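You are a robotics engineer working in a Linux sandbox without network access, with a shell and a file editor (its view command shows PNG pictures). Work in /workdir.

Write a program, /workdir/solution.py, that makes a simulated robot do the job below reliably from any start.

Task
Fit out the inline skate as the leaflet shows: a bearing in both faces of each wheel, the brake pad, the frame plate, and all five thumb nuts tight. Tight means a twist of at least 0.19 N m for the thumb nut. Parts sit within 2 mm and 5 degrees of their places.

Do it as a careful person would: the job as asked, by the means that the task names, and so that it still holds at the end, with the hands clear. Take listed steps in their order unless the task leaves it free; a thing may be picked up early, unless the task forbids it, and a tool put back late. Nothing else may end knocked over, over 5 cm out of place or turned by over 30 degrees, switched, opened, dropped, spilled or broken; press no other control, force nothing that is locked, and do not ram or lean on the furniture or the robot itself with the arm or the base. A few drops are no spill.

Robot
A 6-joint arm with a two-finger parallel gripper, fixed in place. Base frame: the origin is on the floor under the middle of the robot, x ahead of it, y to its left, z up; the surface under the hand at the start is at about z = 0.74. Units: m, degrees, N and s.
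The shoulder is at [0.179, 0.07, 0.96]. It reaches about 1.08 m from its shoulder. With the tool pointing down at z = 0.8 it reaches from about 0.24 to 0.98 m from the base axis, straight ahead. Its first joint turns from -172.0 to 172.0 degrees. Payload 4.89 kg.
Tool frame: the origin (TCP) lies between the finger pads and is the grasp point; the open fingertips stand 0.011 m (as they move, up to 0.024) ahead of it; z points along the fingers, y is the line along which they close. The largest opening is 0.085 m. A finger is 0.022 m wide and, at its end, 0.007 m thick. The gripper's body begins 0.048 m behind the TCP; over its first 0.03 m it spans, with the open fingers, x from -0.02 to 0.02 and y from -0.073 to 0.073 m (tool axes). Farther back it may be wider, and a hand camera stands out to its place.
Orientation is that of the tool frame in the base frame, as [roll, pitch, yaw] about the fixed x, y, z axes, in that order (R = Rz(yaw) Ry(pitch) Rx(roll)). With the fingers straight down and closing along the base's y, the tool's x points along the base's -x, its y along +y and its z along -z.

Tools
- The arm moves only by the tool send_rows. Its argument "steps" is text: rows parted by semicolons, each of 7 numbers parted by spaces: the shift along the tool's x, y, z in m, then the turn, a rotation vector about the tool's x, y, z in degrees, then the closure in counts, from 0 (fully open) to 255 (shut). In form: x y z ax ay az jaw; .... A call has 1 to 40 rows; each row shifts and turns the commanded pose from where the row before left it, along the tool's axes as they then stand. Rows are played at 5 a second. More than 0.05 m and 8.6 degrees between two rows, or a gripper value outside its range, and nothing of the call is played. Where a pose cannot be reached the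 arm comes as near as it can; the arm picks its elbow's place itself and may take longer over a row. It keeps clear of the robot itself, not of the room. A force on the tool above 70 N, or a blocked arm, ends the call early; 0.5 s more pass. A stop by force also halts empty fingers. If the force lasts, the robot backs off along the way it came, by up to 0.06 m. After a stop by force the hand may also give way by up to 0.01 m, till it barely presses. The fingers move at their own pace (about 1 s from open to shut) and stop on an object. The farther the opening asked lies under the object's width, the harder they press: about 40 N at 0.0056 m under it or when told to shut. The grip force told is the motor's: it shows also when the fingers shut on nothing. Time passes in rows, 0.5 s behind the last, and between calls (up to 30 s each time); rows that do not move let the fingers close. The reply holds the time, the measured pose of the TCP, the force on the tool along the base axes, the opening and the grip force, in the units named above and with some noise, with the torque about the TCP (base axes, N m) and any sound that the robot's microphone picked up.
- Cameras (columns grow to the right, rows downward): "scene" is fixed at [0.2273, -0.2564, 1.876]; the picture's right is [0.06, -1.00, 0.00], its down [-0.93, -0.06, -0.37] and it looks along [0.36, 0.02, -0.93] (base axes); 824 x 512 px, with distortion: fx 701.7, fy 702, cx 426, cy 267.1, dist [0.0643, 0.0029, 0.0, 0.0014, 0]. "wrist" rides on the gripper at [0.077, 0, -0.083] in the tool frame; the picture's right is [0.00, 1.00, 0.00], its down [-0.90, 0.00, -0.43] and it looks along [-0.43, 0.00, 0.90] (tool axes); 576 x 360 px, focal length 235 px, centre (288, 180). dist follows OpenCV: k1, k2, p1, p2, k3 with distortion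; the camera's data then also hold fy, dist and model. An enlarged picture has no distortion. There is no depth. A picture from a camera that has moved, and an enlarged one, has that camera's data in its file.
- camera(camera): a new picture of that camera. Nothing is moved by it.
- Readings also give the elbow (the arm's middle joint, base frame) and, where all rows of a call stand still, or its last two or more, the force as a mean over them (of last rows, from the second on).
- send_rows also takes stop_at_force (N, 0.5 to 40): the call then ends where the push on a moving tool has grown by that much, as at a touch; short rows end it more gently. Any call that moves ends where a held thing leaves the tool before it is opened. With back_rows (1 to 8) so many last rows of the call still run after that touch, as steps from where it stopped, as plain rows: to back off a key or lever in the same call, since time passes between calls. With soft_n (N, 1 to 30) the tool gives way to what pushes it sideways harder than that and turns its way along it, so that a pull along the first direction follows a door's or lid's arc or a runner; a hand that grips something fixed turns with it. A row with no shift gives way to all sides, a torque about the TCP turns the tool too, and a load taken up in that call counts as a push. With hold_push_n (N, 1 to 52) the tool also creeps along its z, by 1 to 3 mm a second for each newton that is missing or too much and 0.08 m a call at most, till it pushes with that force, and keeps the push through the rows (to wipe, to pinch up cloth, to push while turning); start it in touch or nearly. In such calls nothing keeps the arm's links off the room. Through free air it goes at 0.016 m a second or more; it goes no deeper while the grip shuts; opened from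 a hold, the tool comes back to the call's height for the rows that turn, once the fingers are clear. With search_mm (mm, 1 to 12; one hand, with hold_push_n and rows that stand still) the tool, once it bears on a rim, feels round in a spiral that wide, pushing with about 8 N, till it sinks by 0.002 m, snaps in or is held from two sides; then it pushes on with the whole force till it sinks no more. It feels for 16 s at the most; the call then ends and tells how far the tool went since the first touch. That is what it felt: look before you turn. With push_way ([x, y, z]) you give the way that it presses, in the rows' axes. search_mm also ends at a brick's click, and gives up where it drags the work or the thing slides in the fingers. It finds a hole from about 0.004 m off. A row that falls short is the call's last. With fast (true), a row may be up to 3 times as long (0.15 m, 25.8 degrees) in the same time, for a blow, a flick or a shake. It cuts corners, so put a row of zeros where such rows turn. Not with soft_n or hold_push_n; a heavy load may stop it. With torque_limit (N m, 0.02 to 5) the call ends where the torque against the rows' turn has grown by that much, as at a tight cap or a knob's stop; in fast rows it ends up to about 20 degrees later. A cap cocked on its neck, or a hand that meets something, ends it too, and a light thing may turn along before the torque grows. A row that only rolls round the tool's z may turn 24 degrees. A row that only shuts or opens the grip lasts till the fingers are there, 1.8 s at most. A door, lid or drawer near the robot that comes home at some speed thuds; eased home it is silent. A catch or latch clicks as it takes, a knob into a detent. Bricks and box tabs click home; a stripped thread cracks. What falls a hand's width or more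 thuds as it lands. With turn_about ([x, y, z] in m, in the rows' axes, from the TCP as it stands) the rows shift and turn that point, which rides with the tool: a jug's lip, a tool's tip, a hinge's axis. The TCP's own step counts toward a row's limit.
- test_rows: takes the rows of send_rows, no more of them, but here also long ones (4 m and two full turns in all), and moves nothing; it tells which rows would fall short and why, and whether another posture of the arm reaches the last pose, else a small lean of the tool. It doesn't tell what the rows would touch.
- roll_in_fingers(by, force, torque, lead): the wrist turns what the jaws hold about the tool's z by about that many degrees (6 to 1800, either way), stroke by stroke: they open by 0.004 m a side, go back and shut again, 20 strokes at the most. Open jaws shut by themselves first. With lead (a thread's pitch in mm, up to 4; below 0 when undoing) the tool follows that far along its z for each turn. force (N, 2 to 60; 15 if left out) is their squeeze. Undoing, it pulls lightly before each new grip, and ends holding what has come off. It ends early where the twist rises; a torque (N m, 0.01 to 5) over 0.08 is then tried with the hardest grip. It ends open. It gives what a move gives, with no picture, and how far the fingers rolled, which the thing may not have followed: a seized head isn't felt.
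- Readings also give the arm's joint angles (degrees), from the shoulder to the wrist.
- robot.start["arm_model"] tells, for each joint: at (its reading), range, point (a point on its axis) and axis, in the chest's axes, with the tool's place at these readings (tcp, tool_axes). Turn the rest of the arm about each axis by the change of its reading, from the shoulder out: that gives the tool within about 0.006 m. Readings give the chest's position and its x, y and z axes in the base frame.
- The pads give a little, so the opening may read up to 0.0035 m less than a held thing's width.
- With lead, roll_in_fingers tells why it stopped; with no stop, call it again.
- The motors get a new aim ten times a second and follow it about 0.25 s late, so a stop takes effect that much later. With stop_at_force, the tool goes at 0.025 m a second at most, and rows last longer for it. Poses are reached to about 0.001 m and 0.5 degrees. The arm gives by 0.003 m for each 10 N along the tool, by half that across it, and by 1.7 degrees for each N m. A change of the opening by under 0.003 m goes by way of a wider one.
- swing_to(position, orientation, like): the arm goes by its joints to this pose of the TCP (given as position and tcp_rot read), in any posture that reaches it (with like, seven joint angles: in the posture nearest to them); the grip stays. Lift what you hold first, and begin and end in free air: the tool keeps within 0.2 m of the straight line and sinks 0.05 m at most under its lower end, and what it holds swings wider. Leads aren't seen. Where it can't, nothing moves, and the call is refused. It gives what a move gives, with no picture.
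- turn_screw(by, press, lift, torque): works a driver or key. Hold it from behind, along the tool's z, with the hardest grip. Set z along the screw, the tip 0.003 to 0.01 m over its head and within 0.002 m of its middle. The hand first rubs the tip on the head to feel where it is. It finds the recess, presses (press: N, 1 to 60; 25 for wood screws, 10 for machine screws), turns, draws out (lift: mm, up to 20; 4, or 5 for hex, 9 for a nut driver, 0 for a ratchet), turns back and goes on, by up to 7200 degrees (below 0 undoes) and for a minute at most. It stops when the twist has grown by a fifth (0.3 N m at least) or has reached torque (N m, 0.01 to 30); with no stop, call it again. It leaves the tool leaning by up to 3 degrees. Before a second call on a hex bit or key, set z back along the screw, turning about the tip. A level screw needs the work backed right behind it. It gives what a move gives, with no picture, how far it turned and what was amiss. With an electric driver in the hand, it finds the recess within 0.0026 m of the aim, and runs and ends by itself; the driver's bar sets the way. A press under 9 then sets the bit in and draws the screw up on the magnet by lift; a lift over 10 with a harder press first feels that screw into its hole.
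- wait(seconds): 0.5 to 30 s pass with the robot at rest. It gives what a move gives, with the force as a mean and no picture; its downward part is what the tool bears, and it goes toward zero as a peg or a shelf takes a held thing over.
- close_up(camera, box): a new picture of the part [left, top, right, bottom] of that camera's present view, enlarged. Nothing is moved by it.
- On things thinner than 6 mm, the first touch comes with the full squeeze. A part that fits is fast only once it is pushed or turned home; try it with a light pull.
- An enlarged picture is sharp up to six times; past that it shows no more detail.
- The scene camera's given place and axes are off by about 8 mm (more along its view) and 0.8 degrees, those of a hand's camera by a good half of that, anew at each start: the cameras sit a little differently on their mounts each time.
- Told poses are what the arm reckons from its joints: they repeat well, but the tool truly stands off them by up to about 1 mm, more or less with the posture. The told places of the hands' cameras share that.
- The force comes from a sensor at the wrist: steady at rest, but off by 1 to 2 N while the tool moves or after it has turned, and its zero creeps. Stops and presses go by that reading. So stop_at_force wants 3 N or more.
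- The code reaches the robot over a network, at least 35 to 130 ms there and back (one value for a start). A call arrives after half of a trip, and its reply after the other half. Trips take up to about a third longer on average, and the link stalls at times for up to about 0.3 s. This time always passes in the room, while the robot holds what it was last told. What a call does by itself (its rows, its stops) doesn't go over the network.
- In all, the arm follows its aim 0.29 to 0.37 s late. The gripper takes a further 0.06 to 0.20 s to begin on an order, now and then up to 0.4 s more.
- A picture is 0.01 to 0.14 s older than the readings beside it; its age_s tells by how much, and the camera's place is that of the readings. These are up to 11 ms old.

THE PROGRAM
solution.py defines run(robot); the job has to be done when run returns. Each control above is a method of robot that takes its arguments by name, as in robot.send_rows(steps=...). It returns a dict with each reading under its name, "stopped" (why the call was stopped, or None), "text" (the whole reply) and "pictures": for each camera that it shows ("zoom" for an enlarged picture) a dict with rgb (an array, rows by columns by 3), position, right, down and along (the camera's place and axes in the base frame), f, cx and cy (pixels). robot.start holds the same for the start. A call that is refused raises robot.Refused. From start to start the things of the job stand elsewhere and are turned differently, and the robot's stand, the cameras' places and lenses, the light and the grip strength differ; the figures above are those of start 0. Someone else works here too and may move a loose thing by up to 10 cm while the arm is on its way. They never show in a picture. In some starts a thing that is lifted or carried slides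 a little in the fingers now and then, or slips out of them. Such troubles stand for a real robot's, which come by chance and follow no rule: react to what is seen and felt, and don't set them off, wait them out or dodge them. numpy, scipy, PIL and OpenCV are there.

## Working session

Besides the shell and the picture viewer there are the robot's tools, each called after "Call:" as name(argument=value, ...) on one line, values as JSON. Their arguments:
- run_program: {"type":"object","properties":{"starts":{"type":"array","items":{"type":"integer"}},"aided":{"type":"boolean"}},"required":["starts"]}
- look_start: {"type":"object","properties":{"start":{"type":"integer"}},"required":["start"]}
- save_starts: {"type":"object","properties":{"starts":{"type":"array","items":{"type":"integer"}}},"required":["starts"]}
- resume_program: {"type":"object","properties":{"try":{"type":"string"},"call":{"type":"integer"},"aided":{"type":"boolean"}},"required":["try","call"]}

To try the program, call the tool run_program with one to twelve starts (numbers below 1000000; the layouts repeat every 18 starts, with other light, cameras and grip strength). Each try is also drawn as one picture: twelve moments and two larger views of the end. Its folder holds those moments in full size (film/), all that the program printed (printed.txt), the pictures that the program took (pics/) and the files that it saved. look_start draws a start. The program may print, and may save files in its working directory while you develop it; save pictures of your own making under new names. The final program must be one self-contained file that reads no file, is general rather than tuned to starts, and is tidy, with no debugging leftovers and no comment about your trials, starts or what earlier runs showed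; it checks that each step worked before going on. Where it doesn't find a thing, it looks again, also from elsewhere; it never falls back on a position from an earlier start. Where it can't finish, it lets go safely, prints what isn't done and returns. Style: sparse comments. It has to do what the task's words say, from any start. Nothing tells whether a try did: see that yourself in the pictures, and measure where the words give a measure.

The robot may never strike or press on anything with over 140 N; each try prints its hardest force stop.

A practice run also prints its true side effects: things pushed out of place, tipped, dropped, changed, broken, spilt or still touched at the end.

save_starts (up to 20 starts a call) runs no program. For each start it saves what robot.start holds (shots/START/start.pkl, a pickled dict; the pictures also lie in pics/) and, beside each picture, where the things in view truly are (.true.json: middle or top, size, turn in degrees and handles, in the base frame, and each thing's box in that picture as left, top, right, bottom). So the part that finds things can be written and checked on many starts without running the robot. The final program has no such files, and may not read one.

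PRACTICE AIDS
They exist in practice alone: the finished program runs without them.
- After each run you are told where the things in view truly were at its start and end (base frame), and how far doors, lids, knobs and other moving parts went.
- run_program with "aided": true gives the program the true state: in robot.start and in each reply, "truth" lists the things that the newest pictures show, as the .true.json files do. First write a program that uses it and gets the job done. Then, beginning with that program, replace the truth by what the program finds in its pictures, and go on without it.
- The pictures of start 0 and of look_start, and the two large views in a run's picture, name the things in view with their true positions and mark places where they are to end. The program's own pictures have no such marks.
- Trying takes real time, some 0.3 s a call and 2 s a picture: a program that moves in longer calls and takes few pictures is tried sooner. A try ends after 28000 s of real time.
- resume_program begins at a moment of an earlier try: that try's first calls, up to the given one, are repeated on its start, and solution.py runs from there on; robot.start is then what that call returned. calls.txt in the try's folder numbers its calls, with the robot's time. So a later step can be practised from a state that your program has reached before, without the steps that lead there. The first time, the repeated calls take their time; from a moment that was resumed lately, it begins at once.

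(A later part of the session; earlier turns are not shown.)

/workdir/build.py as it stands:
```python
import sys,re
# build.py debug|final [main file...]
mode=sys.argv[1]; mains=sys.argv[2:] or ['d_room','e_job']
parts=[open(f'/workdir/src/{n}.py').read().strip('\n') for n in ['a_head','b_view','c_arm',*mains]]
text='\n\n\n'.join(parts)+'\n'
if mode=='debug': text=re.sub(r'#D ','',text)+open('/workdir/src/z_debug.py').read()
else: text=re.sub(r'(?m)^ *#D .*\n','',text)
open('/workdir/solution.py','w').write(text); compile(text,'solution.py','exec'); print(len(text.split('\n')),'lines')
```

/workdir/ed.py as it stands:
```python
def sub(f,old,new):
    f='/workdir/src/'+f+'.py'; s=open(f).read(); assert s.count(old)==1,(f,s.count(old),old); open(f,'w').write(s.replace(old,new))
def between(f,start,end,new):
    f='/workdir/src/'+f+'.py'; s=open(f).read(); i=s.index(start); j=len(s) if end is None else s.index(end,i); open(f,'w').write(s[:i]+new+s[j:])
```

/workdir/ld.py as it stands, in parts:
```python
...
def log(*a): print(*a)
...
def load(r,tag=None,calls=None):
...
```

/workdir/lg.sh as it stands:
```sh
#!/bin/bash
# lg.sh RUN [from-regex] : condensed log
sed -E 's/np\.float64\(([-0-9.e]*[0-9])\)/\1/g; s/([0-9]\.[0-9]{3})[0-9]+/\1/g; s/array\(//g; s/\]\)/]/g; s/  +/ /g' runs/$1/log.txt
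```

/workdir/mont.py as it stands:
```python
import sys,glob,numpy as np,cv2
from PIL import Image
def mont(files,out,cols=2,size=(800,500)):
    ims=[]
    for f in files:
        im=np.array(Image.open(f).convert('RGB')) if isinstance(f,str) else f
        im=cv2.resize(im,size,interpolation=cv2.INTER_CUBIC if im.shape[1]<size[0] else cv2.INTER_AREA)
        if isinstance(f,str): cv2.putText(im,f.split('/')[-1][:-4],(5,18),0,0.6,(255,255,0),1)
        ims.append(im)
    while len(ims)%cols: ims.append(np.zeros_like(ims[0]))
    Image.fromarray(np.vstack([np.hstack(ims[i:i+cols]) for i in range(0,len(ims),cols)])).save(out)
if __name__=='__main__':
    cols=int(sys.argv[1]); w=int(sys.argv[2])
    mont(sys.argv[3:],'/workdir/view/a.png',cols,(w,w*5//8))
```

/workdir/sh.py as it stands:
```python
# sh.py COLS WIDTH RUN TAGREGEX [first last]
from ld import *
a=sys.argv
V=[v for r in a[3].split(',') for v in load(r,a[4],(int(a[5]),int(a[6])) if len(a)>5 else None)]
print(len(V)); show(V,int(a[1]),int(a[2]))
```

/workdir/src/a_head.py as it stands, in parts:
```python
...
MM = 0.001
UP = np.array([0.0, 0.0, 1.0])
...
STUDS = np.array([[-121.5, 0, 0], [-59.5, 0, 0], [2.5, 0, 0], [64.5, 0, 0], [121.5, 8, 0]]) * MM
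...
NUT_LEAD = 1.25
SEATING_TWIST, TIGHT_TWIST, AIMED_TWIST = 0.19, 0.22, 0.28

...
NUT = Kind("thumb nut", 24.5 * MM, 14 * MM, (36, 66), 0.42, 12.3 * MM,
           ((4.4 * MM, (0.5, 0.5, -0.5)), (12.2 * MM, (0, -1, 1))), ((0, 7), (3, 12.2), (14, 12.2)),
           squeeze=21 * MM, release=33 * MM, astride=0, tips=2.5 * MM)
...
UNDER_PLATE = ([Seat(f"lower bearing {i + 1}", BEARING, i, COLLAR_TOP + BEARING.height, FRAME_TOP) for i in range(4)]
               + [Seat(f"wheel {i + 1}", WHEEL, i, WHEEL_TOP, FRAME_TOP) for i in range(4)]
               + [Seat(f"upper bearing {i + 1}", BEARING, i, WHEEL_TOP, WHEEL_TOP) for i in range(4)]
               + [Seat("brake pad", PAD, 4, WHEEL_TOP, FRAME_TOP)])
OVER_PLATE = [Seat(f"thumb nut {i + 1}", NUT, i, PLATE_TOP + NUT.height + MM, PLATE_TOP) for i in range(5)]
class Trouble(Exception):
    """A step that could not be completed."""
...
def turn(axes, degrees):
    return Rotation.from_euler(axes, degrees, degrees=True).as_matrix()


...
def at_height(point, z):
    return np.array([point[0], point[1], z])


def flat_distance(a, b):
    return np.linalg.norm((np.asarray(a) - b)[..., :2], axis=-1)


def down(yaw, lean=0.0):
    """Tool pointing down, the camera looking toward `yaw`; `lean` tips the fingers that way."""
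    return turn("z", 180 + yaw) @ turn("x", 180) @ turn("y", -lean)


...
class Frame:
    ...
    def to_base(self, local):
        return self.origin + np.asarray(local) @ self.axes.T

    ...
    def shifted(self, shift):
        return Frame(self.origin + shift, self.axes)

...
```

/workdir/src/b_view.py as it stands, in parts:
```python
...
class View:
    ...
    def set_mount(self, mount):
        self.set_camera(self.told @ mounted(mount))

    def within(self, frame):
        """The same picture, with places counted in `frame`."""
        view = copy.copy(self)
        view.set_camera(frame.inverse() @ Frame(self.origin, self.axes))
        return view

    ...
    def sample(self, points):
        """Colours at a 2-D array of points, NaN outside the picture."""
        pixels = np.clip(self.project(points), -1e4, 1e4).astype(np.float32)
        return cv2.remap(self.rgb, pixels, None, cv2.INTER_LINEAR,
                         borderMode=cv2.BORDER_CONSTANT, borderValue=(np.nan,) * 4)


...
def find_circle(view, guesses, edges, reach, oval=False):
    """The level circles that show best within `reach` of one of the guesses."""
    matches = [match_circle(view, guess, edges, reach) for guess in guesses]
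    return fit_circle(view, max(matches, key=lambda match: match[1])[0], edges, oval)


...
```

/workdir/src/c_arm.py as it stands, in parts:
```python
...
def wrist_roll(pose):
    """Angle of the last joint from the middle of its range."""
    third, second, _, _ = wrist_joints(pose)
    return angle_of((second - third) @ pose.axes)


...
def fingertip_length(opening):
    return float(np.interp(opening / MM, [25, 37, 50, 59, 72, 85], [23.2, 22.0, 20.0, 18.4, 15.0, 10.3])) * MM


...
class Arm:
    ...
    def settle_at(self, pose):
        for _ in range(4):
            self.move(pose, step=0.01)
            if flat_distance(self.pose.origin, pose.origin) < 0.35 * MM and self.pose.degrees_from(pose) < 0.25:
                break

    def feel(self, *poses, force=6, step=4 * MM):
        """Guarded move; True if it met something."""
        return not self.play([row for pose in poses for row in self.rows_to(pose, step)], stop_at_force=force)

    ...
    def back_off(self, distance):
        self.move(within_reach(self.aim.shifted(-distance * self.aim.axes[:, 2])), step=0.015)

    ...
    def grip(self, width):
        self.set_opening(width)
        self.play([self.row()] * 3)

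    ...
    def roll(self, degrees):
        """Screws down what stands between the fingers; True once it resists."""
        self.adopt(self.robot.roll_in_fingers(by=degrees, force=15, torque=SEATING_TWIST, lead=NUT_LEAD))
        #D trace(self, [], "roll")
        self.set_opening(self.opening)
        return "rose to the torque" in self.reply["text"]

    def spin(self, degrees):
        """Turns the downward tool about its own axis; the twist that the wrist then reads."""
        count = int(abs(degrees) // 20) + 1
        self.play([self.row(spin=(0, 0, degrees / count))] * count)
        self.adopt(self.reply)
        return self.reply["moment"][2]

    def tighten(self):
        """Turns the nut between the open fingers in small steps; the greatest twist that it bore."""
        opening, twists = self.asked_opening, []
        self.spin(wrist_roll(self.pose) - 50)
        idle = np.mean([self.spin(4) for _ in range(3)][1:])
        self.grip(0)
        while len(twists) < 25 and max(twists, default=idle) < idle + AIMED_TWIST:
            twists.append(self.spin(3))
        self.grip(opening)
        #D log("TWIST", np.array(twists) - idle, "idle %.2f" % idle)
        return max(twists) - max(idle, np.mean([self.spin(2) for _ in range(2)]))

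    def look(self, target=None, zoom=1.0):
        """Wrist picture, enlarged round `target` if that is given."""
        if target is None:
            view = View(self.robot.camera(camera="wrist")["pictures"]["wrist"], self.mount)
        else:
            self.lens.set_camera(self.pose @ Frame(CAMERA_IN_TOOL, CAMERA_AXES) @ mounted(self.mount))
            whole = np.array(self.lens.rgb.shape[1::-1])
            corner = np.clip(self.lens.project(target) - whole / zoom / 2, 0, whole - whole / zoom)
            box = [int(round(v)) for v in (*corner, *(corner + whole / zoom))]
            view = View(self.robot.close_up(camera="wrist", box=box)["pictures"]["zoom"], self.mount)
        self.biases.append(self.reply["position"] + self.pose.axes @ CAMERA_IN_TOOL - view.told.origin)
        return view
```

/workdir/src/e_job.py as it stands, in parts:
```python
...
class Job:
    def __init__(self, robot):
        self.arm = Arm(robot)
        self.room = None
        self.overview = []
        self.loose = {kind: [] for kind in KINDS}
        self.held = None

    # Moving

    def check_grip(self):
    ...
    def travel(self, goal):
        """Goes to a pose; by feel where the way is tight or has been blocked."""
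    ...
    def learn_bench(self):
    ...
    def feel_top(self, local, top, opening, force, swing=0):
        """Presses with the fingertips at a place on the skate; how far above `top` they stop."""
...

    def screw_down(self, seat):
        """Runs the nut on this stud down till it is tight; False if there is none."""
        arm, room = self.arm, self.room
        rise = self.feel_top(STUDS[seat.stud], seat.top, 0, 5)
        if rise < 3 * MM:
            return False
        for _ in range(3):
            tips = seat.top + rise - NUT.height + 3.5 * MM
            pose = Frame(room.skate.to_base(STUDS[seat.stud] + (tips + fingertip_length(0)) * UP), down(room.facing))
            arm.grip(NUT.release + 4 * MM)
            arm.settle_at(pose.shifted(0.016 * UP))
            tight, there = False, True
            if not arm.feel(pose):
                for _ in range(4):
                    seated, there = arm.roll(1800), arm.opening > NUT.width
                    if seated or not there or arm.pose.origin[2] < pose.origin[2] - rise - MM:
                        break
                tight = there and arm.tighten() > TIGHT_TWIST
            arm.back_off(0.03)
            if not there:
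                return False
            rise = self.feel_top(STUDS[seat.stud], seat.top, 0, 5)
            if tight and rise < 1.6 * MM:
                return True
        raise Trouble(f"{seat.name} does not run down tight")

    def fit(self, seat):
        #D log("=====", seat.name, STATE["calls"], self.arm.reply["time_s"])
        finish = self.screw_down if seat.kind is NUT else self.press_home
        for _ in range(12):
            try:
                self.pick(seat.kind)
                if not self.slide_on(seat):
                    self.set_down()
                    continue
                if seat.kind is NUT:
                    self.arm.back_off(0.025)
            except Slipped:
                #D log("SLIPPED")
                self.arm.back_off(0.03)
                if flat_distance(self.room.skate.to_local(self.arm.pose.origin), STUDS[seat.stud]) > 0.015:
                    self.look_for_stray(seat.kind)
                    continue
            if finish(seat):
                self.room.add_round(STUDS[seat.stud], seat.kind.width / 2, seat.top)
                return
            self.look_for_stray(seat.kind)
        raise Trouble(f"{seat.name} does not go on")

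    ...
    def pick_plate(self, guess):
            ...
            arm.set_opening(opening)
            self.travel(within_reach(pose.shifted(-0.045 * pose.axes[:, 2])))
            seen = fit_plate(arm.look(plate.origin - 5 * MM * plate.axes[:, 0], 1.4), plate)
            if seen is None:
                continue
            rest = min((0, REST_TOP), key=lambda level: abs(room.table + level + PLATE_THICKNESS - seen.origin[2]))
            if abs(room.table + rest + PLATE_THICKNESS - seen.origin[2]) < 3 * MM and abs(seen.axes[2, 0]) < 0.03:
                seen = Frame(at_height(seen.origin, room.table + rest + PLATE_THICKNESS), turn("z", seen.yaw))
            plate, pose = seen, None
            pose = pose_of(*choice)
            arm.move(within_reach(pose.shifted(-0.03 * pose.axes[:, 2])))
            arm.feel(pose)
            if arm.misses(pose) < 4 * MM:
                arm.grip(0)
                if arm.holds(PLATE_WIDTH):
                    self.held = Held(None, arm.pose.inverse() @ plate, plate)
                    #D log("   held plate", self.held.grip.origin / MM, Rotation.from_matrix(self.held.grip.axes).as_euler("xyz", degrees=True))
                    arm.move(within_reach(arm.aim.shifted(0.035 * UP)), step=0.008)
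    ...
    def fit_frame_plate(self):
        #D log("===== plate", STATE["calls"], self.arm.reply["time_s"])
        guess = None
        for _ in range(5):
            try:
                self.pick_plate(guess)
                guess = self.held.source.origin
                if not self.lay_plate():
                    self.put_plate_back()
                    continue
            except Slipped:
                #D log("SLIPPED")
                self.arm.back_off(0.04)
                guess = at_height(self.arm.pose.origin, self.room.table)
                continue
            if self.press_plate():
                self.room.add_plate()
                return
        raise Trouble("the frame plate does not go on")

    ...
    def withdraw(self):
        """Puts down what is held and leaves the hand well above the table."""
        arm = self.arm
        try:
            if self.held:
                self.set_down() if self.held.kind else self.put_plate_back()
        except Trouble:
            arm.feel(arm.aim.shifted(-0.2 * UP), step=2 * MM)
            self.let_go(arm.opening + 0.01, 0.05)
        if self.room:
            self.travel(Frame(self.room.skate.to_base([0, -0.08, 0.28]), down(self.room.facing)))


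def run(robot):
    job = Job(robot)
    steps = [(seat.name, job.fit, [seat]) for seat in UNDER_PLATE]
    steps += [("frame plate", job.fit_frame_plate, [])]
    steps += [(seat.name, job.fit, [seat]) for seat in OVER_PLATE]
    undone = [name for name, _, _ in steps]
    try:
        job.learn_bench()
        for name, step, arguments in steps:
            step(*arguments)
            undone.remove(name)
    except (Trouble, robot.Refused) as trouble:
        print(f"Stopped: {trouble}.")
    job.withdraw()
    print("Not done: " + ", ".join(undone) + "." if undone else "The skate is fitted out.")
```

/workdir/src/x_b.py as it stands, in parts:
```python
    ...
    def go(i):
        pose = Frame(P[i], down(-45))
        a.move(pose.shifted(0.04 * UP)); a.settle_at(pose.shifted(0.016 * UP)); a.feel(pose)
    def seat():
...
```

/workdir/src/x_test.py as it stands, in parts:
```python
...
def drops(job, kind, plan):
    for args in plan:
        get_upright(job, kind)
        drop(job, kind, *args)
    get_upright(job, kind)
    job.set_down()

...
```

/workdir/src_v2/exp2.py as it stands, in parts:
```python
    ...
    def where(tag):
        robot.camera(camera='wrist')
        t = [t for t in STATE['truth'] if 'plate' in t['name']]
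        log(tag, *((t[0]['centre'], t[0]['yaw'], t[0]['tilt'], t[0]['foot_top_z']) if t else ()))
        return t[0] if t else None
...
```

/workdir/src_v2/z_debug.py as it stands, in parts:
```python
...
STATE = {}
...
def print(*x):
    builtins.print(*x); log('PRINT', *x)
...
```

Call:
resume_program(try="025_start53", call=787, aided=true)

```text
start 53: the program ran to its end; ended at 2622 s after 384 calls; force stops 0; side effects: none; picture: runs/028_start53/film.png
truly, at the start (base frame, m): ball bearing middle [0.785, -0.04, 0.76], turned -136.0 degrees; ball bearing middle [0.744, -0.079, 0.76], turned -136.0 degrees; ball bearing middle [0.824, -0.08, 0.76], turned -136.0 degrees; ball bearing middle [0.783, -0.119, 0.76], turned -136.0 degrees; ball bearing middle [0.863, -0.121, 0.76], turned -136.0 degrees; ball bearing middle [0.822, -0.16, 0.76], turned -136.0 degrees; ball bearing middle [0.902, -0.161, 0.76], turned -136.0 degrees; ball bearing middle [0.861, -0.2, 0.76], turned -136.0 degrees; skate wheel middle [0.617, -0.08, 0.751], turned 136.0 degrees; skate wheel middle [0.862, 0.143, 0.751], turned 41.0 degrees; skate wheel middle [0.959, -0.002, 0.751], turned 175.0 degrees; skate wheel middle [1.111, -0.181, 0.751], turned -178.0 degrees; brake pad middle [0.47, -0.673, 0.751], turned -133.0 degrees; outer frame plate middle [0.517, -0.552, 0.755], turned -55.0 degrees; thumb nut middle [0.382, -0.349, 0.747], turned 6.0 degrees; thumb nut middle [0.513, -0.431, 0.747], turned -34.0 degrees
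truly, at the end (base frame, m): skate wheel middle [0.681, -0.168, 0.798], turned 118.0 degrees; skate wheel middle [0.637, -0.211, 0.798], turned 40.0 degrees; skate wheel middle [0.594, -0.255, 0.798], turned 175.0 degrees; skate wheel middle [0.549, -0.299, 0.798], turned -173.0 degrees; brake pad middle [0.515, -0.345, 0.798], turned -134.0 degrees; outer frame plate middle [0.603, -0.261, 0.813], turned -135.0 degrees; thumb nut middle [0.637, -0.212, 0.823], turned -154.0 degrees; thumb nut middle [0.515, -0.345, 0.822], turned -170.0 degrees; thumb nut middle [0.549, -0.299, 0.823], turned 1.0 degrees; thumb nut middle [0.593, -0.255, 0.823], turned 7.0 degrees; thumb nut middle [0.681, -0.168, 0.823], turned -58.0 degrees; leaflet middle [0.897, -0.366, 0.873], turned -134.0 degrees; bearing board middle [0.823, -0.12, 0.751], turned -136.0 degrees; frame rest middle [0.517, -0.552, 0.746], turned -55.0 degrees
```

```bash
cd /workdir; cut -c1-330 runs/028_start53/log.txt; python3 sh.py 4 480 028_start53 'side'
```

```text
[([0.602, -0.261, 0.813], -135.0, [0.808, 0.817]), ([0.637, -0.212, 0.823], -51.0, [0.816, 0.83]), ([0.515, -0.345, 0.822], -175.0, [0.815, 0.829]), ([0.549, -0.299, 0.823], -2.0, [0.816, 0.83]), ([0.593, -0.255, 0.823], 0.0, [0.816, 0.83]), ([0.681, -0.168, 0.823], 110.0, [0.816, 0.83])]
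nut 2
  tighten [np.float64(0.01), np.float64(0.03), np.float64(0.03), np.float64(0.05), np.float64(0.05), np.float64(0.06), np.float64(0.04), np.float64(0.07), np.float64(0.06), np.float64(0.06), np.float64(0.07), np.float64(0.08), np.float64(0.08), np.float64(0.09), np.float64(0.08), np.float64(0.09), np.float64(0.09), np.float64(0.
[([0.603, -0.261, 0.813], -135.0, [0.808, 0.817]), ([0.637, -0.212, 0.823], -154.0, [0.816, 0.83]), ([0.515, -0.345, 0.822], -175.0, [0.815, 0.829]), ([0.549, -0.299, 0.823], -2.0, [0.816, 0.83]), ([0.593, -0.255, 0.823], 0.0, [0.816, 0.83]), ([0.681, -0.168, 0.823], 110.0, [0.816, 0.83])]
nut 1
  undo [np.float64(-0.09), np.float64(-0.22), np.float64(-0.02), np.float64(-0.03), np.float64(-0.03), np.float64(-0.04), np.float64(-0.06), np.float64(-0.03), np.float64(-0.04), np.float64(-0.04), np.float64(-0.05), np.float64(-0.06), np.float64(-0.06), np.float64(-0.06), np.float64(-0.05), np.float64(-0.09), np.float64(-0.07),
[([0.603, -0.261, 0.813], -135.0, [0.808, 0.817]), ([0.637, -0.212, 0.823], -154.0, [0.816, 0.83]), ([0.515, -0.345, 0.822], -175.0, [0.815, 0.829]), ([0.549, -0.299, 0.823], -2.0, [0.816, 0.83]), ([0.593, -0.255, 0.823], 0.0, [0.816, 0.83]), ([0.681, -0.168, 0.824], 173.0, [0.817, 0.831])]
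  tighten [np.float64(0.05), np.float64(0.04), np.float64(0.06), np.float64(0.05), np.float64(0.06), np.float64(0.08), np.float64(0.04), np.float64(0.06), np.float64(0.08), np.float64(0.07), np.float64(0.08), np.float64(0.08), np.float64(0.09), np.float64(0.07), np.float64(0.08), np.float64(0.1), np.float64(0.08), np.float64(0.1
  tighten [np.float64(0.04), np.float64(0.04), np.float64(0.04), np.float64(0.06), np.float64(0.04), np.float64(0.06), np.float64(0.08), np.float64(0.04), np.float64(0.08), np.float64(0.08), np.float64(0.1), np.float64(0.11), np.float64(0.1), np.float64(0.08), np.float64(0.08), np.float64(0.11), np.float64(0.14), np.float64(0.11
[([0.603, -0.261, 0.813], -135.0, [0.808, 0.817]), ([0.637, -0.212, 0.823], -154.0, [0.816, 0.83]), ([0.515, -0.345, 0.822], -175.0, [0.815, 0.829]), ([0.549, -0.299, 0.823], -2.0, [0.816, 0.83]), ([0.593, -0.255, 0.823], 0.0, [0.816, 0.83]), ([0.681, -0.168, 0.823], -58.0, [0.816, 0.83])]
nut 3
  undo [np.float64(-0.22), np.float64(-0.2), np.float64(-0.2), np.float64(-0.12), np.float64(-0.11), np.float64(-0.02), np.float64(-0.14), np.float64(-0.3), np.float64(-0.31), np.float64(-0.29), np.float64(-0.26), np.float64(-0.2), np.float64(-0.08), np.float64(-0.12), np.float64(-0.08), np.float64(-0.08), np.float64(-0.08), np.
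[([0.603, -0.261, 0.813], -135.0, [0.808, 0.817]), ([0.637, -0.212, 0.823], -154.0, [0.816, 0.83]), ([0.515, -0.345, 0.822], -175.0, [0.815, 0.829]), ([0.549, -0.299, 0.823], -2.0, [0.816, 0.83]), ([0.593, -0.255, 0.823], 41.0, [0.816, 0.83]), ([0.681, -0.168, 0.823], -58.0, [0.816, 0.83])]
  tighten [np.float64(0.02), np.float64(0.04), np.float64(0.02), np.float64(0.08), np.float64(0.12), np.float64(0.12), np.float64(0.2), np.float64(0.24)]
  tighten [np.float64(0.22), np.float64(0.28)]
[([0.603, -0.261, 0.813], -135.0, [0.808, 0.817]), ([0.637, -0.212, 0.823], -154.0, [0.816, 0.83]), ([0.515, -0.345, 0.822], -175.0, [0.815, 0.829]), ([0.549, -0.299, 0.823], -2.0, [0.816, 0.83]), ([0.593, -0.255, 0.823], 7.0, [0.816, 0.83]), ([0.681, -0.168, 0.823], -58.0, [0.816, 0.83])]
nut 4
  undo [np.float64(-0.2), np.float64(-0.28), np.float64(-0.2), np.float64(-0.16), np.float64(-0.18), np.float64(-0.1), np.float64(-0.06), np.float64(-0.1), np.float64(-0.26), np.float64(-0.32), np.float64(-0.24), np.float64(-0.24), np.float64(-0.14), np.float64(-0.12), np.float64(-0.04), np.float64(-0.16), np.float64(-0.3), np.f
[([0.603, -0.261, 0.813], -135.0, [0.808, 0.817]), ([0.637, -0.212, 0.823], -154.0, [0.816, 0.83]), ([0.515, -0.345, 0.822], -175.0, [0.815, 0.829]), ([0.549, -0.299, 0.823], 2.0, [0.816, 0.83]), ([0.593, -0.255, 0.823], 7.0, [0.816, 0.83]), ([0.681, -0.168, 0.823], -58.0, [0.816, 0.83])]
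  tighten [np.float64(0.18), np.float64(0.28)]
[([0.603, -0.261, 0.813], -135.0, [0.808, 0.817]), ([0.637, -0.212, 0.823], -154.0, [0.816, 0.83]), ([0.515, -0.345, 0.822], -175.0, [0.815, 0.829]), ([0.549, -0.299, 0.823], 1.0, [0.816, 0.83]), ([0.593, -0.255, 0.823], 7.0, [0.816, 0.83]), ([0.681, -0.168, 0.823], -58.0, [0.816, 0.83])]
nut 5
  undo [np.float64(-0.1), np.float64(-0.08), np.float64(-0.04), np.float64(-0.14), np.float64(-0.24), np.float64(-0.2), np.float64(-0.18), np.float64(-0.16), np.float64(-0.14), np.float64(-0.06), np.float64(-0.06), np.float64(-0.14), np.float64(-0.29), np.float64(-0.22), np.float64(-0.18), np.float64(-0.18), np.float64(-0.16), n
[([0.603, -0.261, 0.813], -135.0, [0.808, 0.817]), ([0.637, -0.212, 0.823], -154.0, [0.816, 0.83]), ([0.515, -0.345, 0.822], -168.0, [0.815, 0.829]), ([0.549, -0.299, 0.823], 1.0, [0.816, 0.83]), ([0.593, -0.255, 0.823], 7.0, [0.816, 0.83]), ([0.681, -0.168, 0.823], -58.0, [0.816, 0.83])]
  tighten [np.float64(0.11), np.float64(0.09), np.float64(0.03), np.float64(0.11), np.float64(0.2), np.float64(0.21), np.float64(0.19), np.float64(0.19), np.float64(0.13), np.float64(0.08), np.float64(0.0), np.float64(0.16), np.float64(0.24)]
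  tighten [np.float64(0.15), np.float64(0.11), np.float64(0.09), np.float64(0.07), np.float64(0.21), np.float64(0.26)]
[([0.603, -0.261, 0.813], -135.0, [0.808, 0.817]), ([0.637, -0.212, 0.823], -154.0, [0.816, 0.83]), ([0.515, -0.345, 0.822], -170.0, [0.815, 0.829]), ([0.549, -0.299, 0.823], 1.0, [0.816, 0.83]), ([0.593, -0.255, 0.823], 7.0, [0.816, 0.83]), ([0.681, -0.168, 0.823], -58.0, [0.816, 0.83])]
10
```

View /workdir/view/a.png

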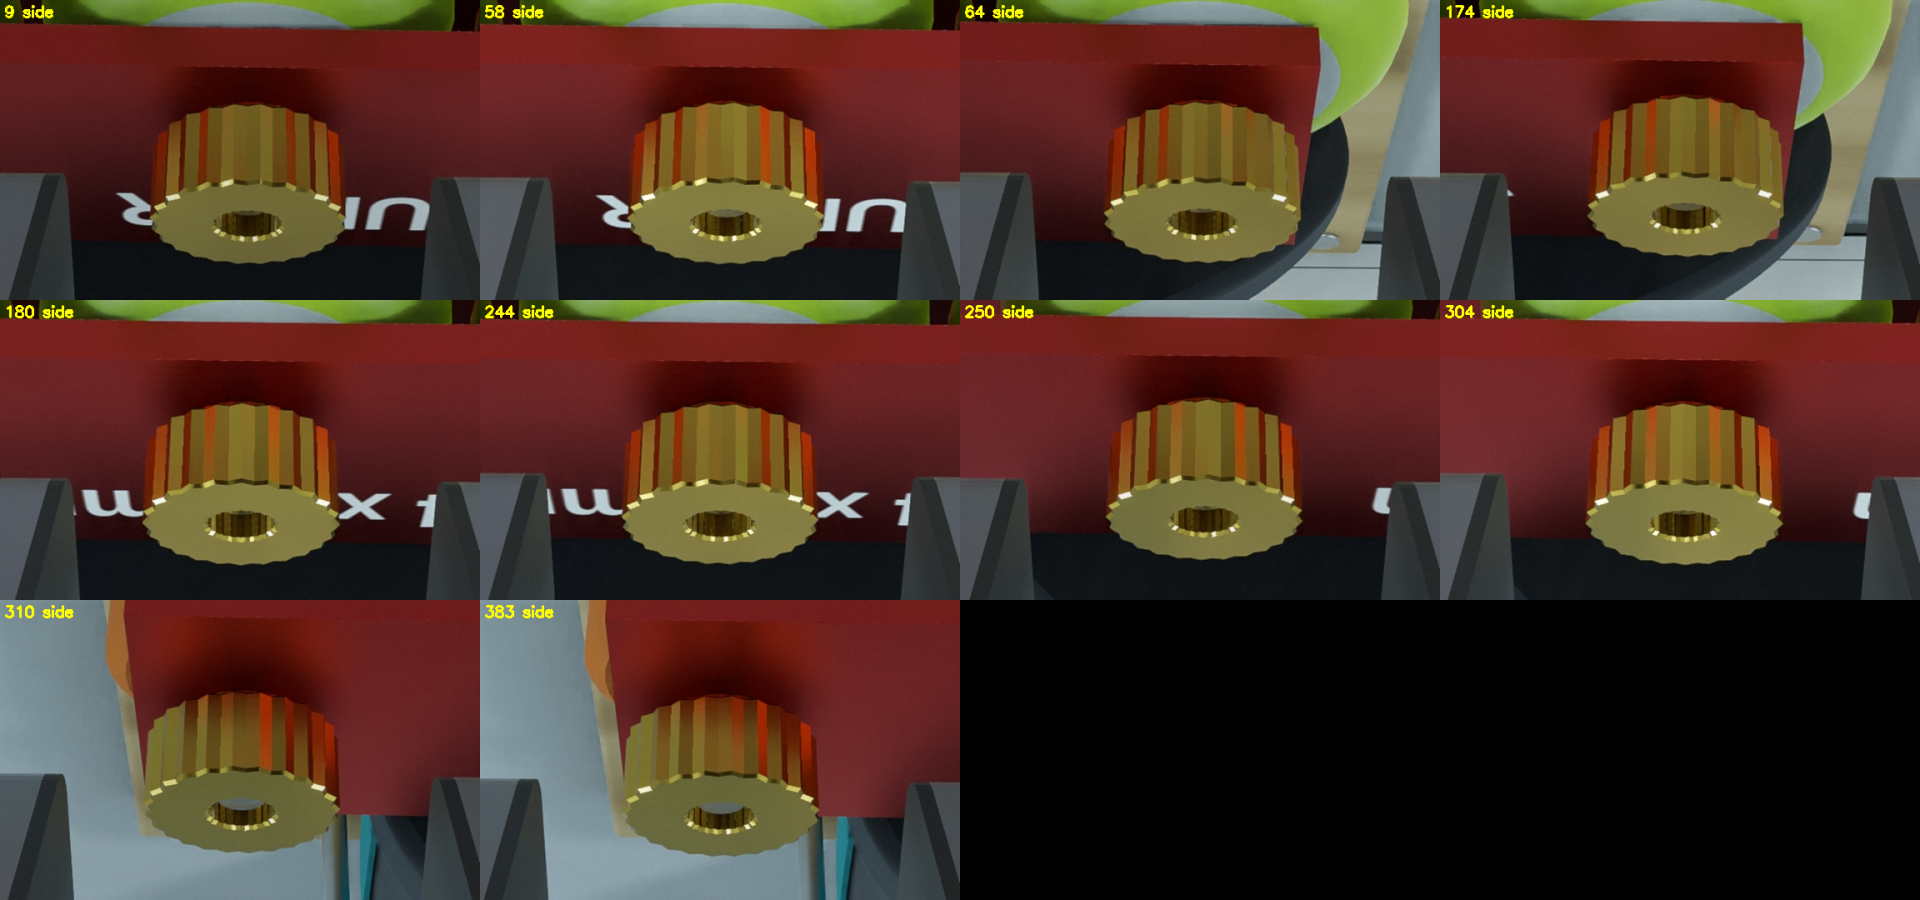

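```bash
cd /workdir && ./lg.sh 025_start53 | grep -E "^mount|^skate|feel top" | tail -22 | cut -c1-150;  ./lg.sh 025_start53 | grep -E "^mount|^skate"; cat > t31.py <<'E'
from ld import *
m=load('025_start53','check_hold')[0].mount
L=[l for l in open('runs/025_start53/log.txt') if l.startswith('skate')][0]
n=[float(x) for x in re.findall(r'-?\d+\.?\d*',L)]
skate=Frame(np.array(n[:3])*MM,turn('z',n[3]))
ims=[]
for v,i in zip(load('028_start53','side'),(1,1,0,0,2,2,3,3,4,4)):
    v.set_mount(m); w=v.within(skate)
    top=STUDS[i]+0.090*UP
    c=find_circle(w,[top],((12.0*MM,(0,-1,0)),),3*MM)
    # image on the vertical plane through the stud
    xs=np.arange(-20,20,0.1)*MM; zs=np.arange(100,55,-0.1)*MM
    def plane(y): return np.stack(np.broadcast_arrays(STUDS[i][0]+xs[None],y,zs[:,None]),-1)
    a=w.sample(plane(STUDS[i][1]))
    # top face limits along the view at x=stud
    ys=np.arange(-16,16,0.02)*MM
    prof=np.nanmean(w.sample(np.stack(np.broadcast_arrays(STUDS[i][0]+np.arange(-3,3,.2)[:,None]*MM,STUDS[i][1]+ys[None],0.090),-1)),0)
    g=np.gradient(ndimage.gaussian_filter1d(prof[:,1],6)); far=ys[np.argmin(np.where(ys>0.008,g,0))]
    zz=np.arange(64,80,0.02)*MM
    pl=np.nanmean(w.sample(np.stack(np.broadcast_arrays(STUDS[i][0]+np.arange(-8,8,.2)[:,None]*MM,-0.014,zz[None]),-1)),0)
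    gg=np.gradient(ndimage.gaussian_filter1d(pl,5,axis=0),axis=0)
    under=zz[np.argmin(gg[:,1])]; k=zz>under+0.004; topz=zz[k][np.argmax(abs(gg[k]).sum(1))]
    tan=(STUDS[i][1]-w.origin[1]+0.012)/(w.origin[2]-0.09)
    print('nut',i+1,'top dz %.2f'%((far/MM-12.2)/tan),'plate under %.2f top %.2f'%(under/MM,topz/MM))
E
python3 t31.py
```

```text
 feel top [-59.5 0. 0. ] rise -0.3
 feel top [2.5 0. 0. ] rise -0.2
 feel top [64.5 0. 0. ] rise -0.3
 feel top [-121.5 0. 0. ] rise 0.1
 feel top [-59.5 0. 0. ] rise 0.2
 feel top [2.5 0. 0. ] rise -0.0
 feel top [64.5 0. 0. ] rise 0.1
 feel top [121.5 8. 0. ] rise 0.3
 feel top [-28.5 2. 0. ] rise 0.4
 feel top [-90.5 2. 0. ] rise 0.6
 feel top [93. 2. 0.] rise 0.1
 feel top [-121.5 0. 0. ] rise 7.7
 feel top [-121.5 0. 0. ] rise 0.1
 feel top [-59.5 0. 0. ] rise 7.7
 feel top [-59.5 0. 0. ] rise 0.1
 feel top [2.5 0. 0. ] rise 7.6
 feel top [2.5 0. 0. ] rise 0.3
 feel top [64.5 0. 0. ] rise 7.7
 feel top [64.5 0. 0. ] rise 0.1
 feel top [121.5 8. 0. ] rise 6.7
 feel top [121.5 8. 0. ] rise -0.8
 feel top [121.5 8. 0. ] rise -0.9
mount 46 8 [-0.43 0.91 3.19] [ 0.25 -0.1 -0.62] 0.138 0.088
mount 46 8 [-0.45 0.87 3.07] [ 0.24 -0.09 -0.59] 0.122 0.025
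skate [ 594.64 -253.61 740.31] -134.988 0.239
nut 2 top dz -0.25 plate under 64.00 top 68.64
nut 2 top dz -0.60 plate under 64.00 top 68.50
nut 1 top dz -0.14 plate under 64.00 top 68.42
nut 1 top dz -0.63 plate under 64.00 top 68.42
nut 3 top dz 0.09 plate under 64.00 top 68.32
nut 3 top dz 0.19 plate under 64.00 top 68.32
nut 4 top dz 0.06 plate under 64.00 top 68.02
nut 4 top dz -0.00 plate under 64.00 top 68.02
nut 5 top dz 0.03 plate under 64.00 top 68.02
nut 5 top dz 0.46 plate under 64.00 top 68.02/workdir/t31.py:20: RuntimeWarning: Mean of empty slice
  pl=np.nanmean(w.sample(np.stack(np.broadcast_arrays(STUDS[i][0]+np.arange(-8,8,.2)[:,None]*MM,-0.014,zz[None]),-1)),0)
```

```bash
cd /workdir && for r in runs/01[789]* runs/020* runs/025*; do n=$(basename $r); ./lg.sh $n | grep -E -B2 "SLIPPED" | cut -c1-260 | sed "s/^/$n /"; done; for r in runs/01[789]* runs/020* runs/025_start53; do n=$(basename $r); echo $n; ./lg.sh $n | grep -E "in hand (skate|brake|thumb|wheel|bearing)" | sed -E 's/.*in hand ([a-z ]*)\(?\[?/\1/' | awk -F'[][, ]+' '{for(i=1;i<=NF;i++) if($i ~ /^-?[0-9]/){printf "%s ", $i; break}} END{print ""}'; done
```

```text
018_start14  491 1143.9 travel/slide_on/fit 29 [ 576.6 -432. 890.8] yaw 0 lag 282.8 F [0.4, 1.1, 0.8] op 0.022 0.0 ['heard: thud', 'stopped in row 15: the held thing left the tool; the commanded pose is now the measured one']
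018_start14  492 1145.3 travel/slide_on/fit 4 [ 575.7 -433.7 889.3] yaw -0 lag 2.6 F [0.4, 0.2, -0.3] op 0.022 0.0 
018_start14 SLIPPED
019_start19  held [ 2.19 0. 27.64]
019_start19  623 1782.9 w1371 pick/fit 7 [ 846.6 -567. 802.2] yaw -36 lag 1.9 F [-0.2, 0.0, -0.6] op 0.021 0.1 ['stopped in row 7: the held thing left the tool; the commanded pose is now the measured one']
019_start19 SLIPPED
025_start21  114 190.1 w292 grasp/pick/get_upright/drops/<lambda> 7 [ 460. -157.7 790.1] yaw -0 lag 1.2 F [-1.0, -0.1, -0.9] op 0.022 6.9 
025_start21  115 192.2 w295 travel/get_upright/drops/<lambda> 8 [ 460.3 -158.2 820.8] yaw 0 lag 0.8 F [-1.3, -0.7, -0.9] op 0.018 0.0 ['stopped in row 8: the held thing left the tool; the commanded pose is now the measured one']
025_start21 SLIPPED
017_start14

018_start14
-1.13 -0.24 -0.06 -0.7 -0.35 -0.66 -0.1 -0.4 -0.34 -0.85 -0.37 -0.14 0.04 -0.98 -0.1 -0.36 -0.72 -0.32 
019_start18
-0.4 0.1 -0.27 -0.55 0.04 -0.52 -0.08 0.09 -0.49 -0.47 -0.25 -0.12 0.23 -0.56 0.21 -0.59 0.04 0.24 -0.38 -0.69 
019_start19
2.59 -0.06 0.13 -0.34 -0.23 0.32 -0.17 0.11 -0.24 -0.59 -0.48 -0.8 -0.38 0.59 -0.15 -0.1 -0.6 -0.24 
019_start25
0.43 0.49 -0.56 -0.15 -0.24 -0.39 -0.1 0.76 -0.34 -0.44 -0.08 -0.2 0.34 -0.77 -0.06 0.09 -0.1 -0.1 
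019_start35
0.12 0.33 0.21 -0.08 0.04 -0.1 -0.29 
020_start20
0.39 0.09 -0.26 -0.25 -0.21 -0.25 -0.27 -0.7 0.05 -0.41 -0.07 0.08 0.01 -0.04 -0.17 -0.3 -0.17 0.13 0.21 0.59 
020_start21
-0.34 -0.9 0.12 0.23 0.09 -0.4 -0.5 0. -0.53 -0.31 -0.48 -0.24 0.71 0.22 -0.19 -1.05 0.22 0.35 
020_start22
-0.07 -0.05 -0.43 -0.45 -0.25 0.1 -0.68 -0.11 -0.1 -0.25 0.47 -0.13 0.5 -0.65 -0.56 -0.49 -0.29 
020_start53
0.15 0.05 -0.26 -0.43 -0.27 0.47 0.04 0. 0.06 0.38 0.21 -0.25 -0.12 0.06 
025_start53
0.14 -0.14 -0.78 -0.25 -0.77 -0.19 0.05 0.04 -0.11 -0.45 -0.12 -0.15 -0.11 0.23 -0.67 -0.36 -0.24 -0.44 
```

```bash
cd /workdir && python3 - <<'E'
from ed import *
between('c_arm','    def tighten(self):','    def look(self','''    def twist_at_rest(self):
        return np.mean([self.spin(0) for _ in range(2)])

    def tighten(self):
        """Turns the nut between the open fingers in small steps; the twist that it bears as they let go.

        A weak grip slips from flute to flute, so the steps may also end on one of those peaks.
        """
        opening, twists = self.asked_opening, []
        self.spin(wrist_roll(self.pose) - 50)
        idle = np.mean([self.spin(4) for _ in range(3)][1:])
        self.grip(0)
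        for step in range(38):
            twists.append(self.spin(2.5) - idle)
            if twists[-1] > AIMED_TWIST or step > 12 and twists[-1] > max(0.92 * max(twists), TIGHT_TWIST + 0.02):
                break
        loaded = self.twist_at_rest()
        self.grip(opening)
        twist = loaded - self.twist_at_rest()
        #D log("TWIST", np.array(twists), "idle %.2f loaded %.3f bore %.3f" % (idle, loaded - idle, twist))
        return twist

''')
sub('a_head','SEATING_TWIST, TIGHT_TWIST, AIMED_TWIST = 0.19, 0.22, 0.28','SEATING_TWIST, TIGHT_TWIST, AIMED_TWIST = 0.19, 0.21, 0.28')
between('e_job','    def screw_down(self, seat):','    def fit(self, seat):','''    def screw_down(self, seat):
        """Runs the nut on this stud down; False if there is none."""
        rise = self.feel_top(STUDS[seat.stud], seat.top, 0, 5)
        return rise > 3 * MM and self.tighten(seat, rise)

    def tighten(self, seat, rise=0.0):
        """Turns the nut that stands `rise` too high till it is home and tight; False if it has gone."""
        arm, room = self.arm, self.room
        for attempt in range(5):
            tips = seat.top + rise - NUT.height + 3.5 * MM
            pose = Frame(room.skate.to_base(STUDS[seat.stud] + (tips + fingertip_length(0)) * UP), down(room.facing))
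            arm.grip(NUT.release + 4 * MM)
            self.travel(pose.shifted(0.02 * UP))
            arm.settle_at(pose.shifted(0.016 * UP))
            twist, there = 0, True
            if not arm.feel(pose):
                for _ in range(4 if rise > 1.6 * MM else attempt % 2):
                    seated, there = arm.roll(1800 if rise > 1.6 * MM else 360), arm.opening > NUT.width
                    if seated or not there or arm.pose.origin[2] < pose.origin[2] - rise - MM:
                        break
                twist = there and arm.tighten()
            arm.back_off(0.03)
            if not there:
                return False
            rise = self.feel_top(STUDS[seat.stud], seat.top, 0, 5)
            if twist > TIGHT_TWIST and rise < 1.6 * MM:
                self.twists[seat.name] = twist
                return True
        raise Trouble(f"{seat.name} does not run down tight")

    def try_nut(self, seat):
        """Tightens a nut once more, since one may slacken as its neighbours pull the plate down."""
        #D log("===== try", seat.name, STATE["calls"], self.arm.reply["time_s"])
        if not self.tighten(seat):
            raise Trouble(f"{seat.name} has gone")

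''')
sub('e_job','''        self.held = None

    # Moving''','''        self.held = None
        self.twists = {}

    # Moving''')
sub('e_job','''                guess = at_height(self.arm.pose.origin, self.room.table)
                continue
''','''                guess = at_height(self.arm.pose.origin, self.room.table)
                if flat_distance(guess, self.room.skate.origin) > 0.035:
                    continue
''')
between('e_job','        if self.room:\n            self.travel(Frame(self.room.skate.to_base([0, -0.08, 0.28])',None,'''        if self.room:
            self.travel(Frame(self.room.skate.to_base([0, -0.08, 0.28]), down(self.room.facing)))


def run(robot):
    job = Job(robot)
    steps = [(seat.name, job.fit, [seat]) for seat in UNDER_PLATE]
    steps += [("frame plate", job.fit_frame_plate, [])]
    steps += [(seat.name, job.fit, [seat]) for seat in OVER_PLATE]
    steps += [(f"last check of {seat.name}", job.try_nut, [seat]) for seat in OVER_PLATE]
    undone = [name for name, _, _ in steps]
    try:
        job.learn_bench()
        for name, step, arguments in steps:
            step(*arguments)
            undone.remove(name)
    except (Trouble, robot.Refused) as trouble:
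        print(f"Stopped: {trouble}.")
    try:
        job.withdraw()
    except (Trouble, robot.Refused) as trouble:
        print(f"The hand did not get clear: {trouble}.")
    if undone:
        print("Not done: " + ", ".join(undone) + ".")
    else:
        print("The skate is fitted out; the nuts bore " + ", ".join(f"{t:.2f}" for t in job.twists.values()) + " N m.")
''')
sub('e_job','''            plate, pose = seen, None
''','''            plate = seen
''')
E
cat > src/x_a.py <<'E'
SCENARIOS = {
    2: [lambda j: drops(j, NUT, [(0.07, -50), (0.06, 39), (0.08, -50), (0.09, 39), (0.1, 20), (0.1, -50), (0.12, -50)])],
}
E
python3 build.py debug d_room e_job x_test x_a
```

```text
1843 lines
```

Call:
run_program(starts=[20,23,24,26], aided=true)

```text
start 20: the program ran to its end; ended at 715 s after 369 calls; force stops 0; side effects: sk nut0 on the floor; picture: runs/029_start20/film.png
truly, at the start (base frame, m): ball bearing middle [0.566, 0.181, 0.76], turned -79.0 degrees; ball bearing middle [0.577, 0.126, 0.76], turned -79.0 degrees; ball bearing middle [0.621, 0.191, 0.76], turned -79.0 degrees; ball bearing middle [0.632, 0.136, 0.76], turned -79.0 degrees; ball bearing middle [0.676, 0.202, 0.76], turned -79.0 degrees; ball bearing middle [0.687, 0.147, 0.76], turned -79.0 degrees; ball bearing middle [0.731, 0.212, 0.76], turned -79.0 degrees; ball bearing middle [0.742, 0.157, 0.76], turned -79.0 degrees; skate wheel middle [0.499, 0.317, 0.751], turned 96.0 degrees; skate wheel middle [0.614, 0.35, 0.751], turned -78.0 degrees; skate wheel middle [0.705, 0.332, 0.751], turned -43.0 degrees; skate wheel middle [0.876, 0.308, 0.751], turned 89.0 degrees; brake pad middle [0.738, -0.518, 0.751], turned 20.0 degrees; outer frame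 plate middle [0.636, -0.328, 0.755], turned -5.0 degrees; thumb nut middle [0.509, -0.184, 0.747], turned -37.0 degrees; thumb nut middle [0.592, -0.452, 0.747], turned -48.0 degrees
truly, at the end (base frame, m): ball bearing middle [0.566, 0.181, 0.76], turned -79.0 degrees; ball bearing middle [0.577, 0.126, 0.76], turned -79.0 degrees; ball bearing middle [0.621, 0.191, 0.76], turned -79.0 degrees; ball bearing middle [0.632, 0.136, 0.76], turned -79.0 degrees; ball bearing middle [0.676, 0.202, 0.76], turned -79.0 degrees; ball bearing middle [0.687, 0.147, 0.76], turned -79.0 degrees; ball bearing middle [0.731, 0.212, 0.76], turned -79.0 degrees; ball bearing middle [0.742, 0.157, 0.76], turned -79.0 degrees; skate wheel middle [0.499, 0.317, 0.751], turned 96.0 degrees; skate wheel middle [0.614, 0.35, 0.751], turned -78.0 degrees; skate wheel middle [0.705, 0.332, 0.751], turned -43.0 degrees; skate wheel middle [0.876, 0.308, 0.751], turned 89.0 degrees; brake pad middle [0.738, -0.518, 0.751], turned 20.0 degrees; outer frame plate middle [0.636, -0.328, 0.755], turned -5.0 degrees; thumb nut middle [0.51, -0.109, 0.747], turned 133.0 degrees; thumb nut middle [0.784, -0.418, 0.747], turned 130.0 degrees

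start 23: the program ran to its end; ended at 2261 s after 832 calls; force stops 0; side effects: none; picture: runs/029_start23/film.png
truly, at the start (base frame, m): ball bearing middle [0.62, 0.046, 0.76], turned -85.0 degrees; ball bearing middle [0.625, -0.009, 0.76], turned -85.0 degrees; ball bearing middle [0.676, 0.052, 0.76], turned -85.0 degrees; ball bearing middle [0.681, -0.004, 0.76], turned -85.0 degrees; ball bearing middle [0.731, 0.057, 0.76], turned -85.0 degrees; ball bearing middle [0.737, 0.001, 0.76], turned -85.0 degrees; ball bearing middle [0.787, 0.062, 0.76], turned -85.0 degrees; ball bearing middle [0.792, 0.006, 0.76], turned -85.0 degrees; skate wheel middle [0.603, 0.198, 0.751], turned -140.0 degrees; skate wheel middle [0.568, -0.124, 0.751], turned -53.0 degrees; skate wheel middle [0.87, 0.243, 0.751], turned 152.0 degrees; skate wheel middle [0.718, 0.163, 0.751], turned -78.0 degrees; brake pad middle [0.85, -0.591, 0.751], turned -75.0 degrees; outer frame plate middle [0.7, -0.505, 0.755], turned 0.0 degrees; thumb nut middle [0.92, -0.487, 0.747], turned -114.0 degrees; thumb nut middle [0.627, -0.62, 0.747], turned 103.0 degrees
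truly, at the end (base frame, m): skate wheel middle [0.65, -0.199, 0.798], turned -156.0 degrees; skate wheel middle [0.65, -0.136, 0.798], turned -54.0 degrees; skate wheel middle [0.651, -0.323, 0.798], turned 165.0 degrees; skate wheel middle [0.651, -0.261, 0.798], turned -77.0 degrees; brake pad middle [0.658, -0.38, 0.798], turned -63.0 degrees; outer frame plate middle [0.661, -0.258, 0.813], turned -90.0 degrees; thumb nut middle [0.658, -0.38, 0.822], turned 173.0 degrees; thumb nut middle [0.65, -0.261, 0.823], turned 104.0 degrees; thumb nut middle [0.65, -0.137, 0.823], turned 158.0 degrees; thumb nut middle [0.65, -0.199, 0.823], turned 171.0 degrees; thumb nut middle [0.65, -0.323, 0.823], turned 16.0 degrees; frame rest middle [0.7, -0.505, 0.746], turned 0.0 degrees; bearing board middle [0.706, 0.026, 0.751], turned -85.0 degrees; leaflet middle [0.943, -0.127, 0.873], turned -89.0 degrees
Stopped: thumb nut 5 does not run down tight.
Not done: thumb nut 5, last check of thumb nut 1, last check of thumb nut 2, last check of thumb nut 3, last check of thumb nut 4, last check of thumb nut 5.

start 24: the program ran to its end; ended at 2344 s after 990 calls; force stops 0; side effects: none; picture: runs/029_start24/film.png
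truly, at the start (base frame, m): ball bearing middle [0.638, -0.053, 0.76], turned -134.0 degrees; ball bearing middle [0.599, -0.093, 0.76], turned -134.0 degrees; ball bearing middle [0.679, -0.092, 0.76], turned -134.0 degrees; ball bearing middle [0.64, -0.132, 0.76], turned -134.0 degrees; ball bearing middle [0.719, -0.131, 0.76], turned -134.0 degrees; ball bearing middle [0.68, -0.171, 0.76], turned -134.0 degrees; ball bearing middle [0.759, -0.17, 0.76], turned -134.0 degrees; ball bearing middle [0.72, -0.21, 0.76], turned -134.0 degrees; skate wheel middle [0.715, 0.111, 0.751], turned 114.0 degrees; skate wheel middle [0.783, -0.016, 0.751], turned 83.0 degrees; skate wheel middle [0.556, -0.011, 0.751], turned -5.0 degrees; skate wheel middle [0.903, -0.119, 0.751], turned 24.0 degrees; brake pad middle [0.308, -0.666, 0.751], turned -130.0 degrees; outer frame plate middle [0.318, -0.472, 0.755], turned -44.0 degrees; thumb nut middle [0.283, -0.302, 0.747], turned 153.0 degrees; thumb nut middle [0.091, -0.601, 0.747], turned -149.0 degrees
truly, at the end (base frame, m): skate wheel middle [0.496, -0.211, 0.798], turned 115.0 degrees; skate wheel middle [0.452, -0.256, 0.798], turned 78.0 degrees; skate wheel middle [0.539, -0.168, 0.798], turned 1.0 degrees; skate wheel middle [0.408, -0.299, 0.798], turned -5.0 degrees; brake pad middle [0.373, -0.345, 0.798], turned -131.0 degrees; outer frame plate middle [0.461, -0.261, 0.813], turned -135.0 degrees; thumb nut middle [0.54, -0.168, 0.823], turned 159.0 degrees; thumb nut middle [0.452, -0.255, 0.823], turned -143.0 degrees; thumb nut middle [0.373, -0.345, 0.822], turned -83.0 degrees; thumb nut middle [0.496, -0.211, 0.823], turned -124.0 degrees; thumb nut middle [0.408, -0.299, 0.823], turned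 165.0 degrees; frame rest middle [0.318, -0.472, 0.746], turned -44.0 degrees; bearing board middle [0.679, -0.132, 0.751], turned -134.0 degrees; leaflet middle [0.763, -0.367, 0.873], turned -135.0 degrees
Stopped: thumb nut 5 does not run down tight.
Not done: thumb nut 5, last check of thumb nut 1, last check of thumb nut 2, last check of thumb nut 3, last check of thumb nut 4, last check of thumb nut 5.

start 26: the program ran to its end; ended at 2321 s after 880 calls; force stops 0; side effects: none; picture: runs/029_start26/film.png
truly, at the start (base frame, m): ball bearing middle [0.569, 0.132, 0.76], turned -89.0 degrees; ball bearing middle [0.57, 0.076, 0.76], turned -89.0 degrees; ball bearing middle [0.625, 0.133, 0.76], turned -89.0 degrees; ball bearing middle [0.626, 0.077, 0.76], turned -89.0 degrees; ball bearing middle [0.681, 0.133, 0.76], turned -89.0 degrees; ball bearing middle [0.682, 0.077, 0.76], turned -89.0 degrees; ball bearing middle [0.737, 0.134, 0.76], turned -89.0 degrees; ball bearing middle [0.738, 0.078, 0.76], turned -89.0 degrees; skate wheel middle [0.604, 0.254, 0.751], turned 152.0 degrees; skate wheel middle [0.495, 0.336, 0.751], turned -147.0 degrees; skate wheel middle [0.798, 0.306, 0.751], turned 96.0 degrees; skate wheel middle [0.706, 0.252, 0.751], turned -71.0 degrees; brake pad middle [0.771, -0.587, 0.751], turned 134.0 degrees; outer frame plate middle [0.7, -0.421, 0.755], turned -12.0 degrees; thumb nut middle [0.506, -0.426, 0.747], turned -180.0 degrees; thumb nut middle [0.515, -0.472, 0.747], turned 63.0 degrees
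truly, at the end (base frame, m): skate wheel middle [0.6, -0.099, 0.798], turned 151.0 degrees; skate wheel middle [0.6, -0.037, 0.798], turned -132.0 degrees; skate wheel middle [0.6, -0.223, 0.798], turned 95.0 degrees; skate wheel middle [0.6, -0.161, 0.798], turned -70.0 degrees; brake pad middle [0.608, -0.28, 0.798], turned 142.0 degrees; outer frame plate middle [0.611, -0.158, 0.813], turned -90.0 degrees; thumb nut middle [0.6, -0.037, 0.823], turned -140.0 degrees; thumb nut middle [0.6, -0.099, 0.823], turned 63.0 degrees; thumb nut middle [0.608, -0.28, 0.822], turned -110.0 degrees; thumb nut middle [0.6, -0.223, 0.823], turned -121.0 degrees; thumb nut middle [0.6, -0.161, 0.823], turned 176.0 degrees; bearing board middle [0.653, 0.105, 0.751], turned -89.0 degrees; frame rest middle [0.7, -0.421, 0.746], turned -12.0 degrees; leaflet middle [0.894, -0.025, 0.873], turned -91.0 degrees
The skate is fitted out; the nuts bore 0.34, 0.30, 0.27, 0.28, 0.21 N m.
```

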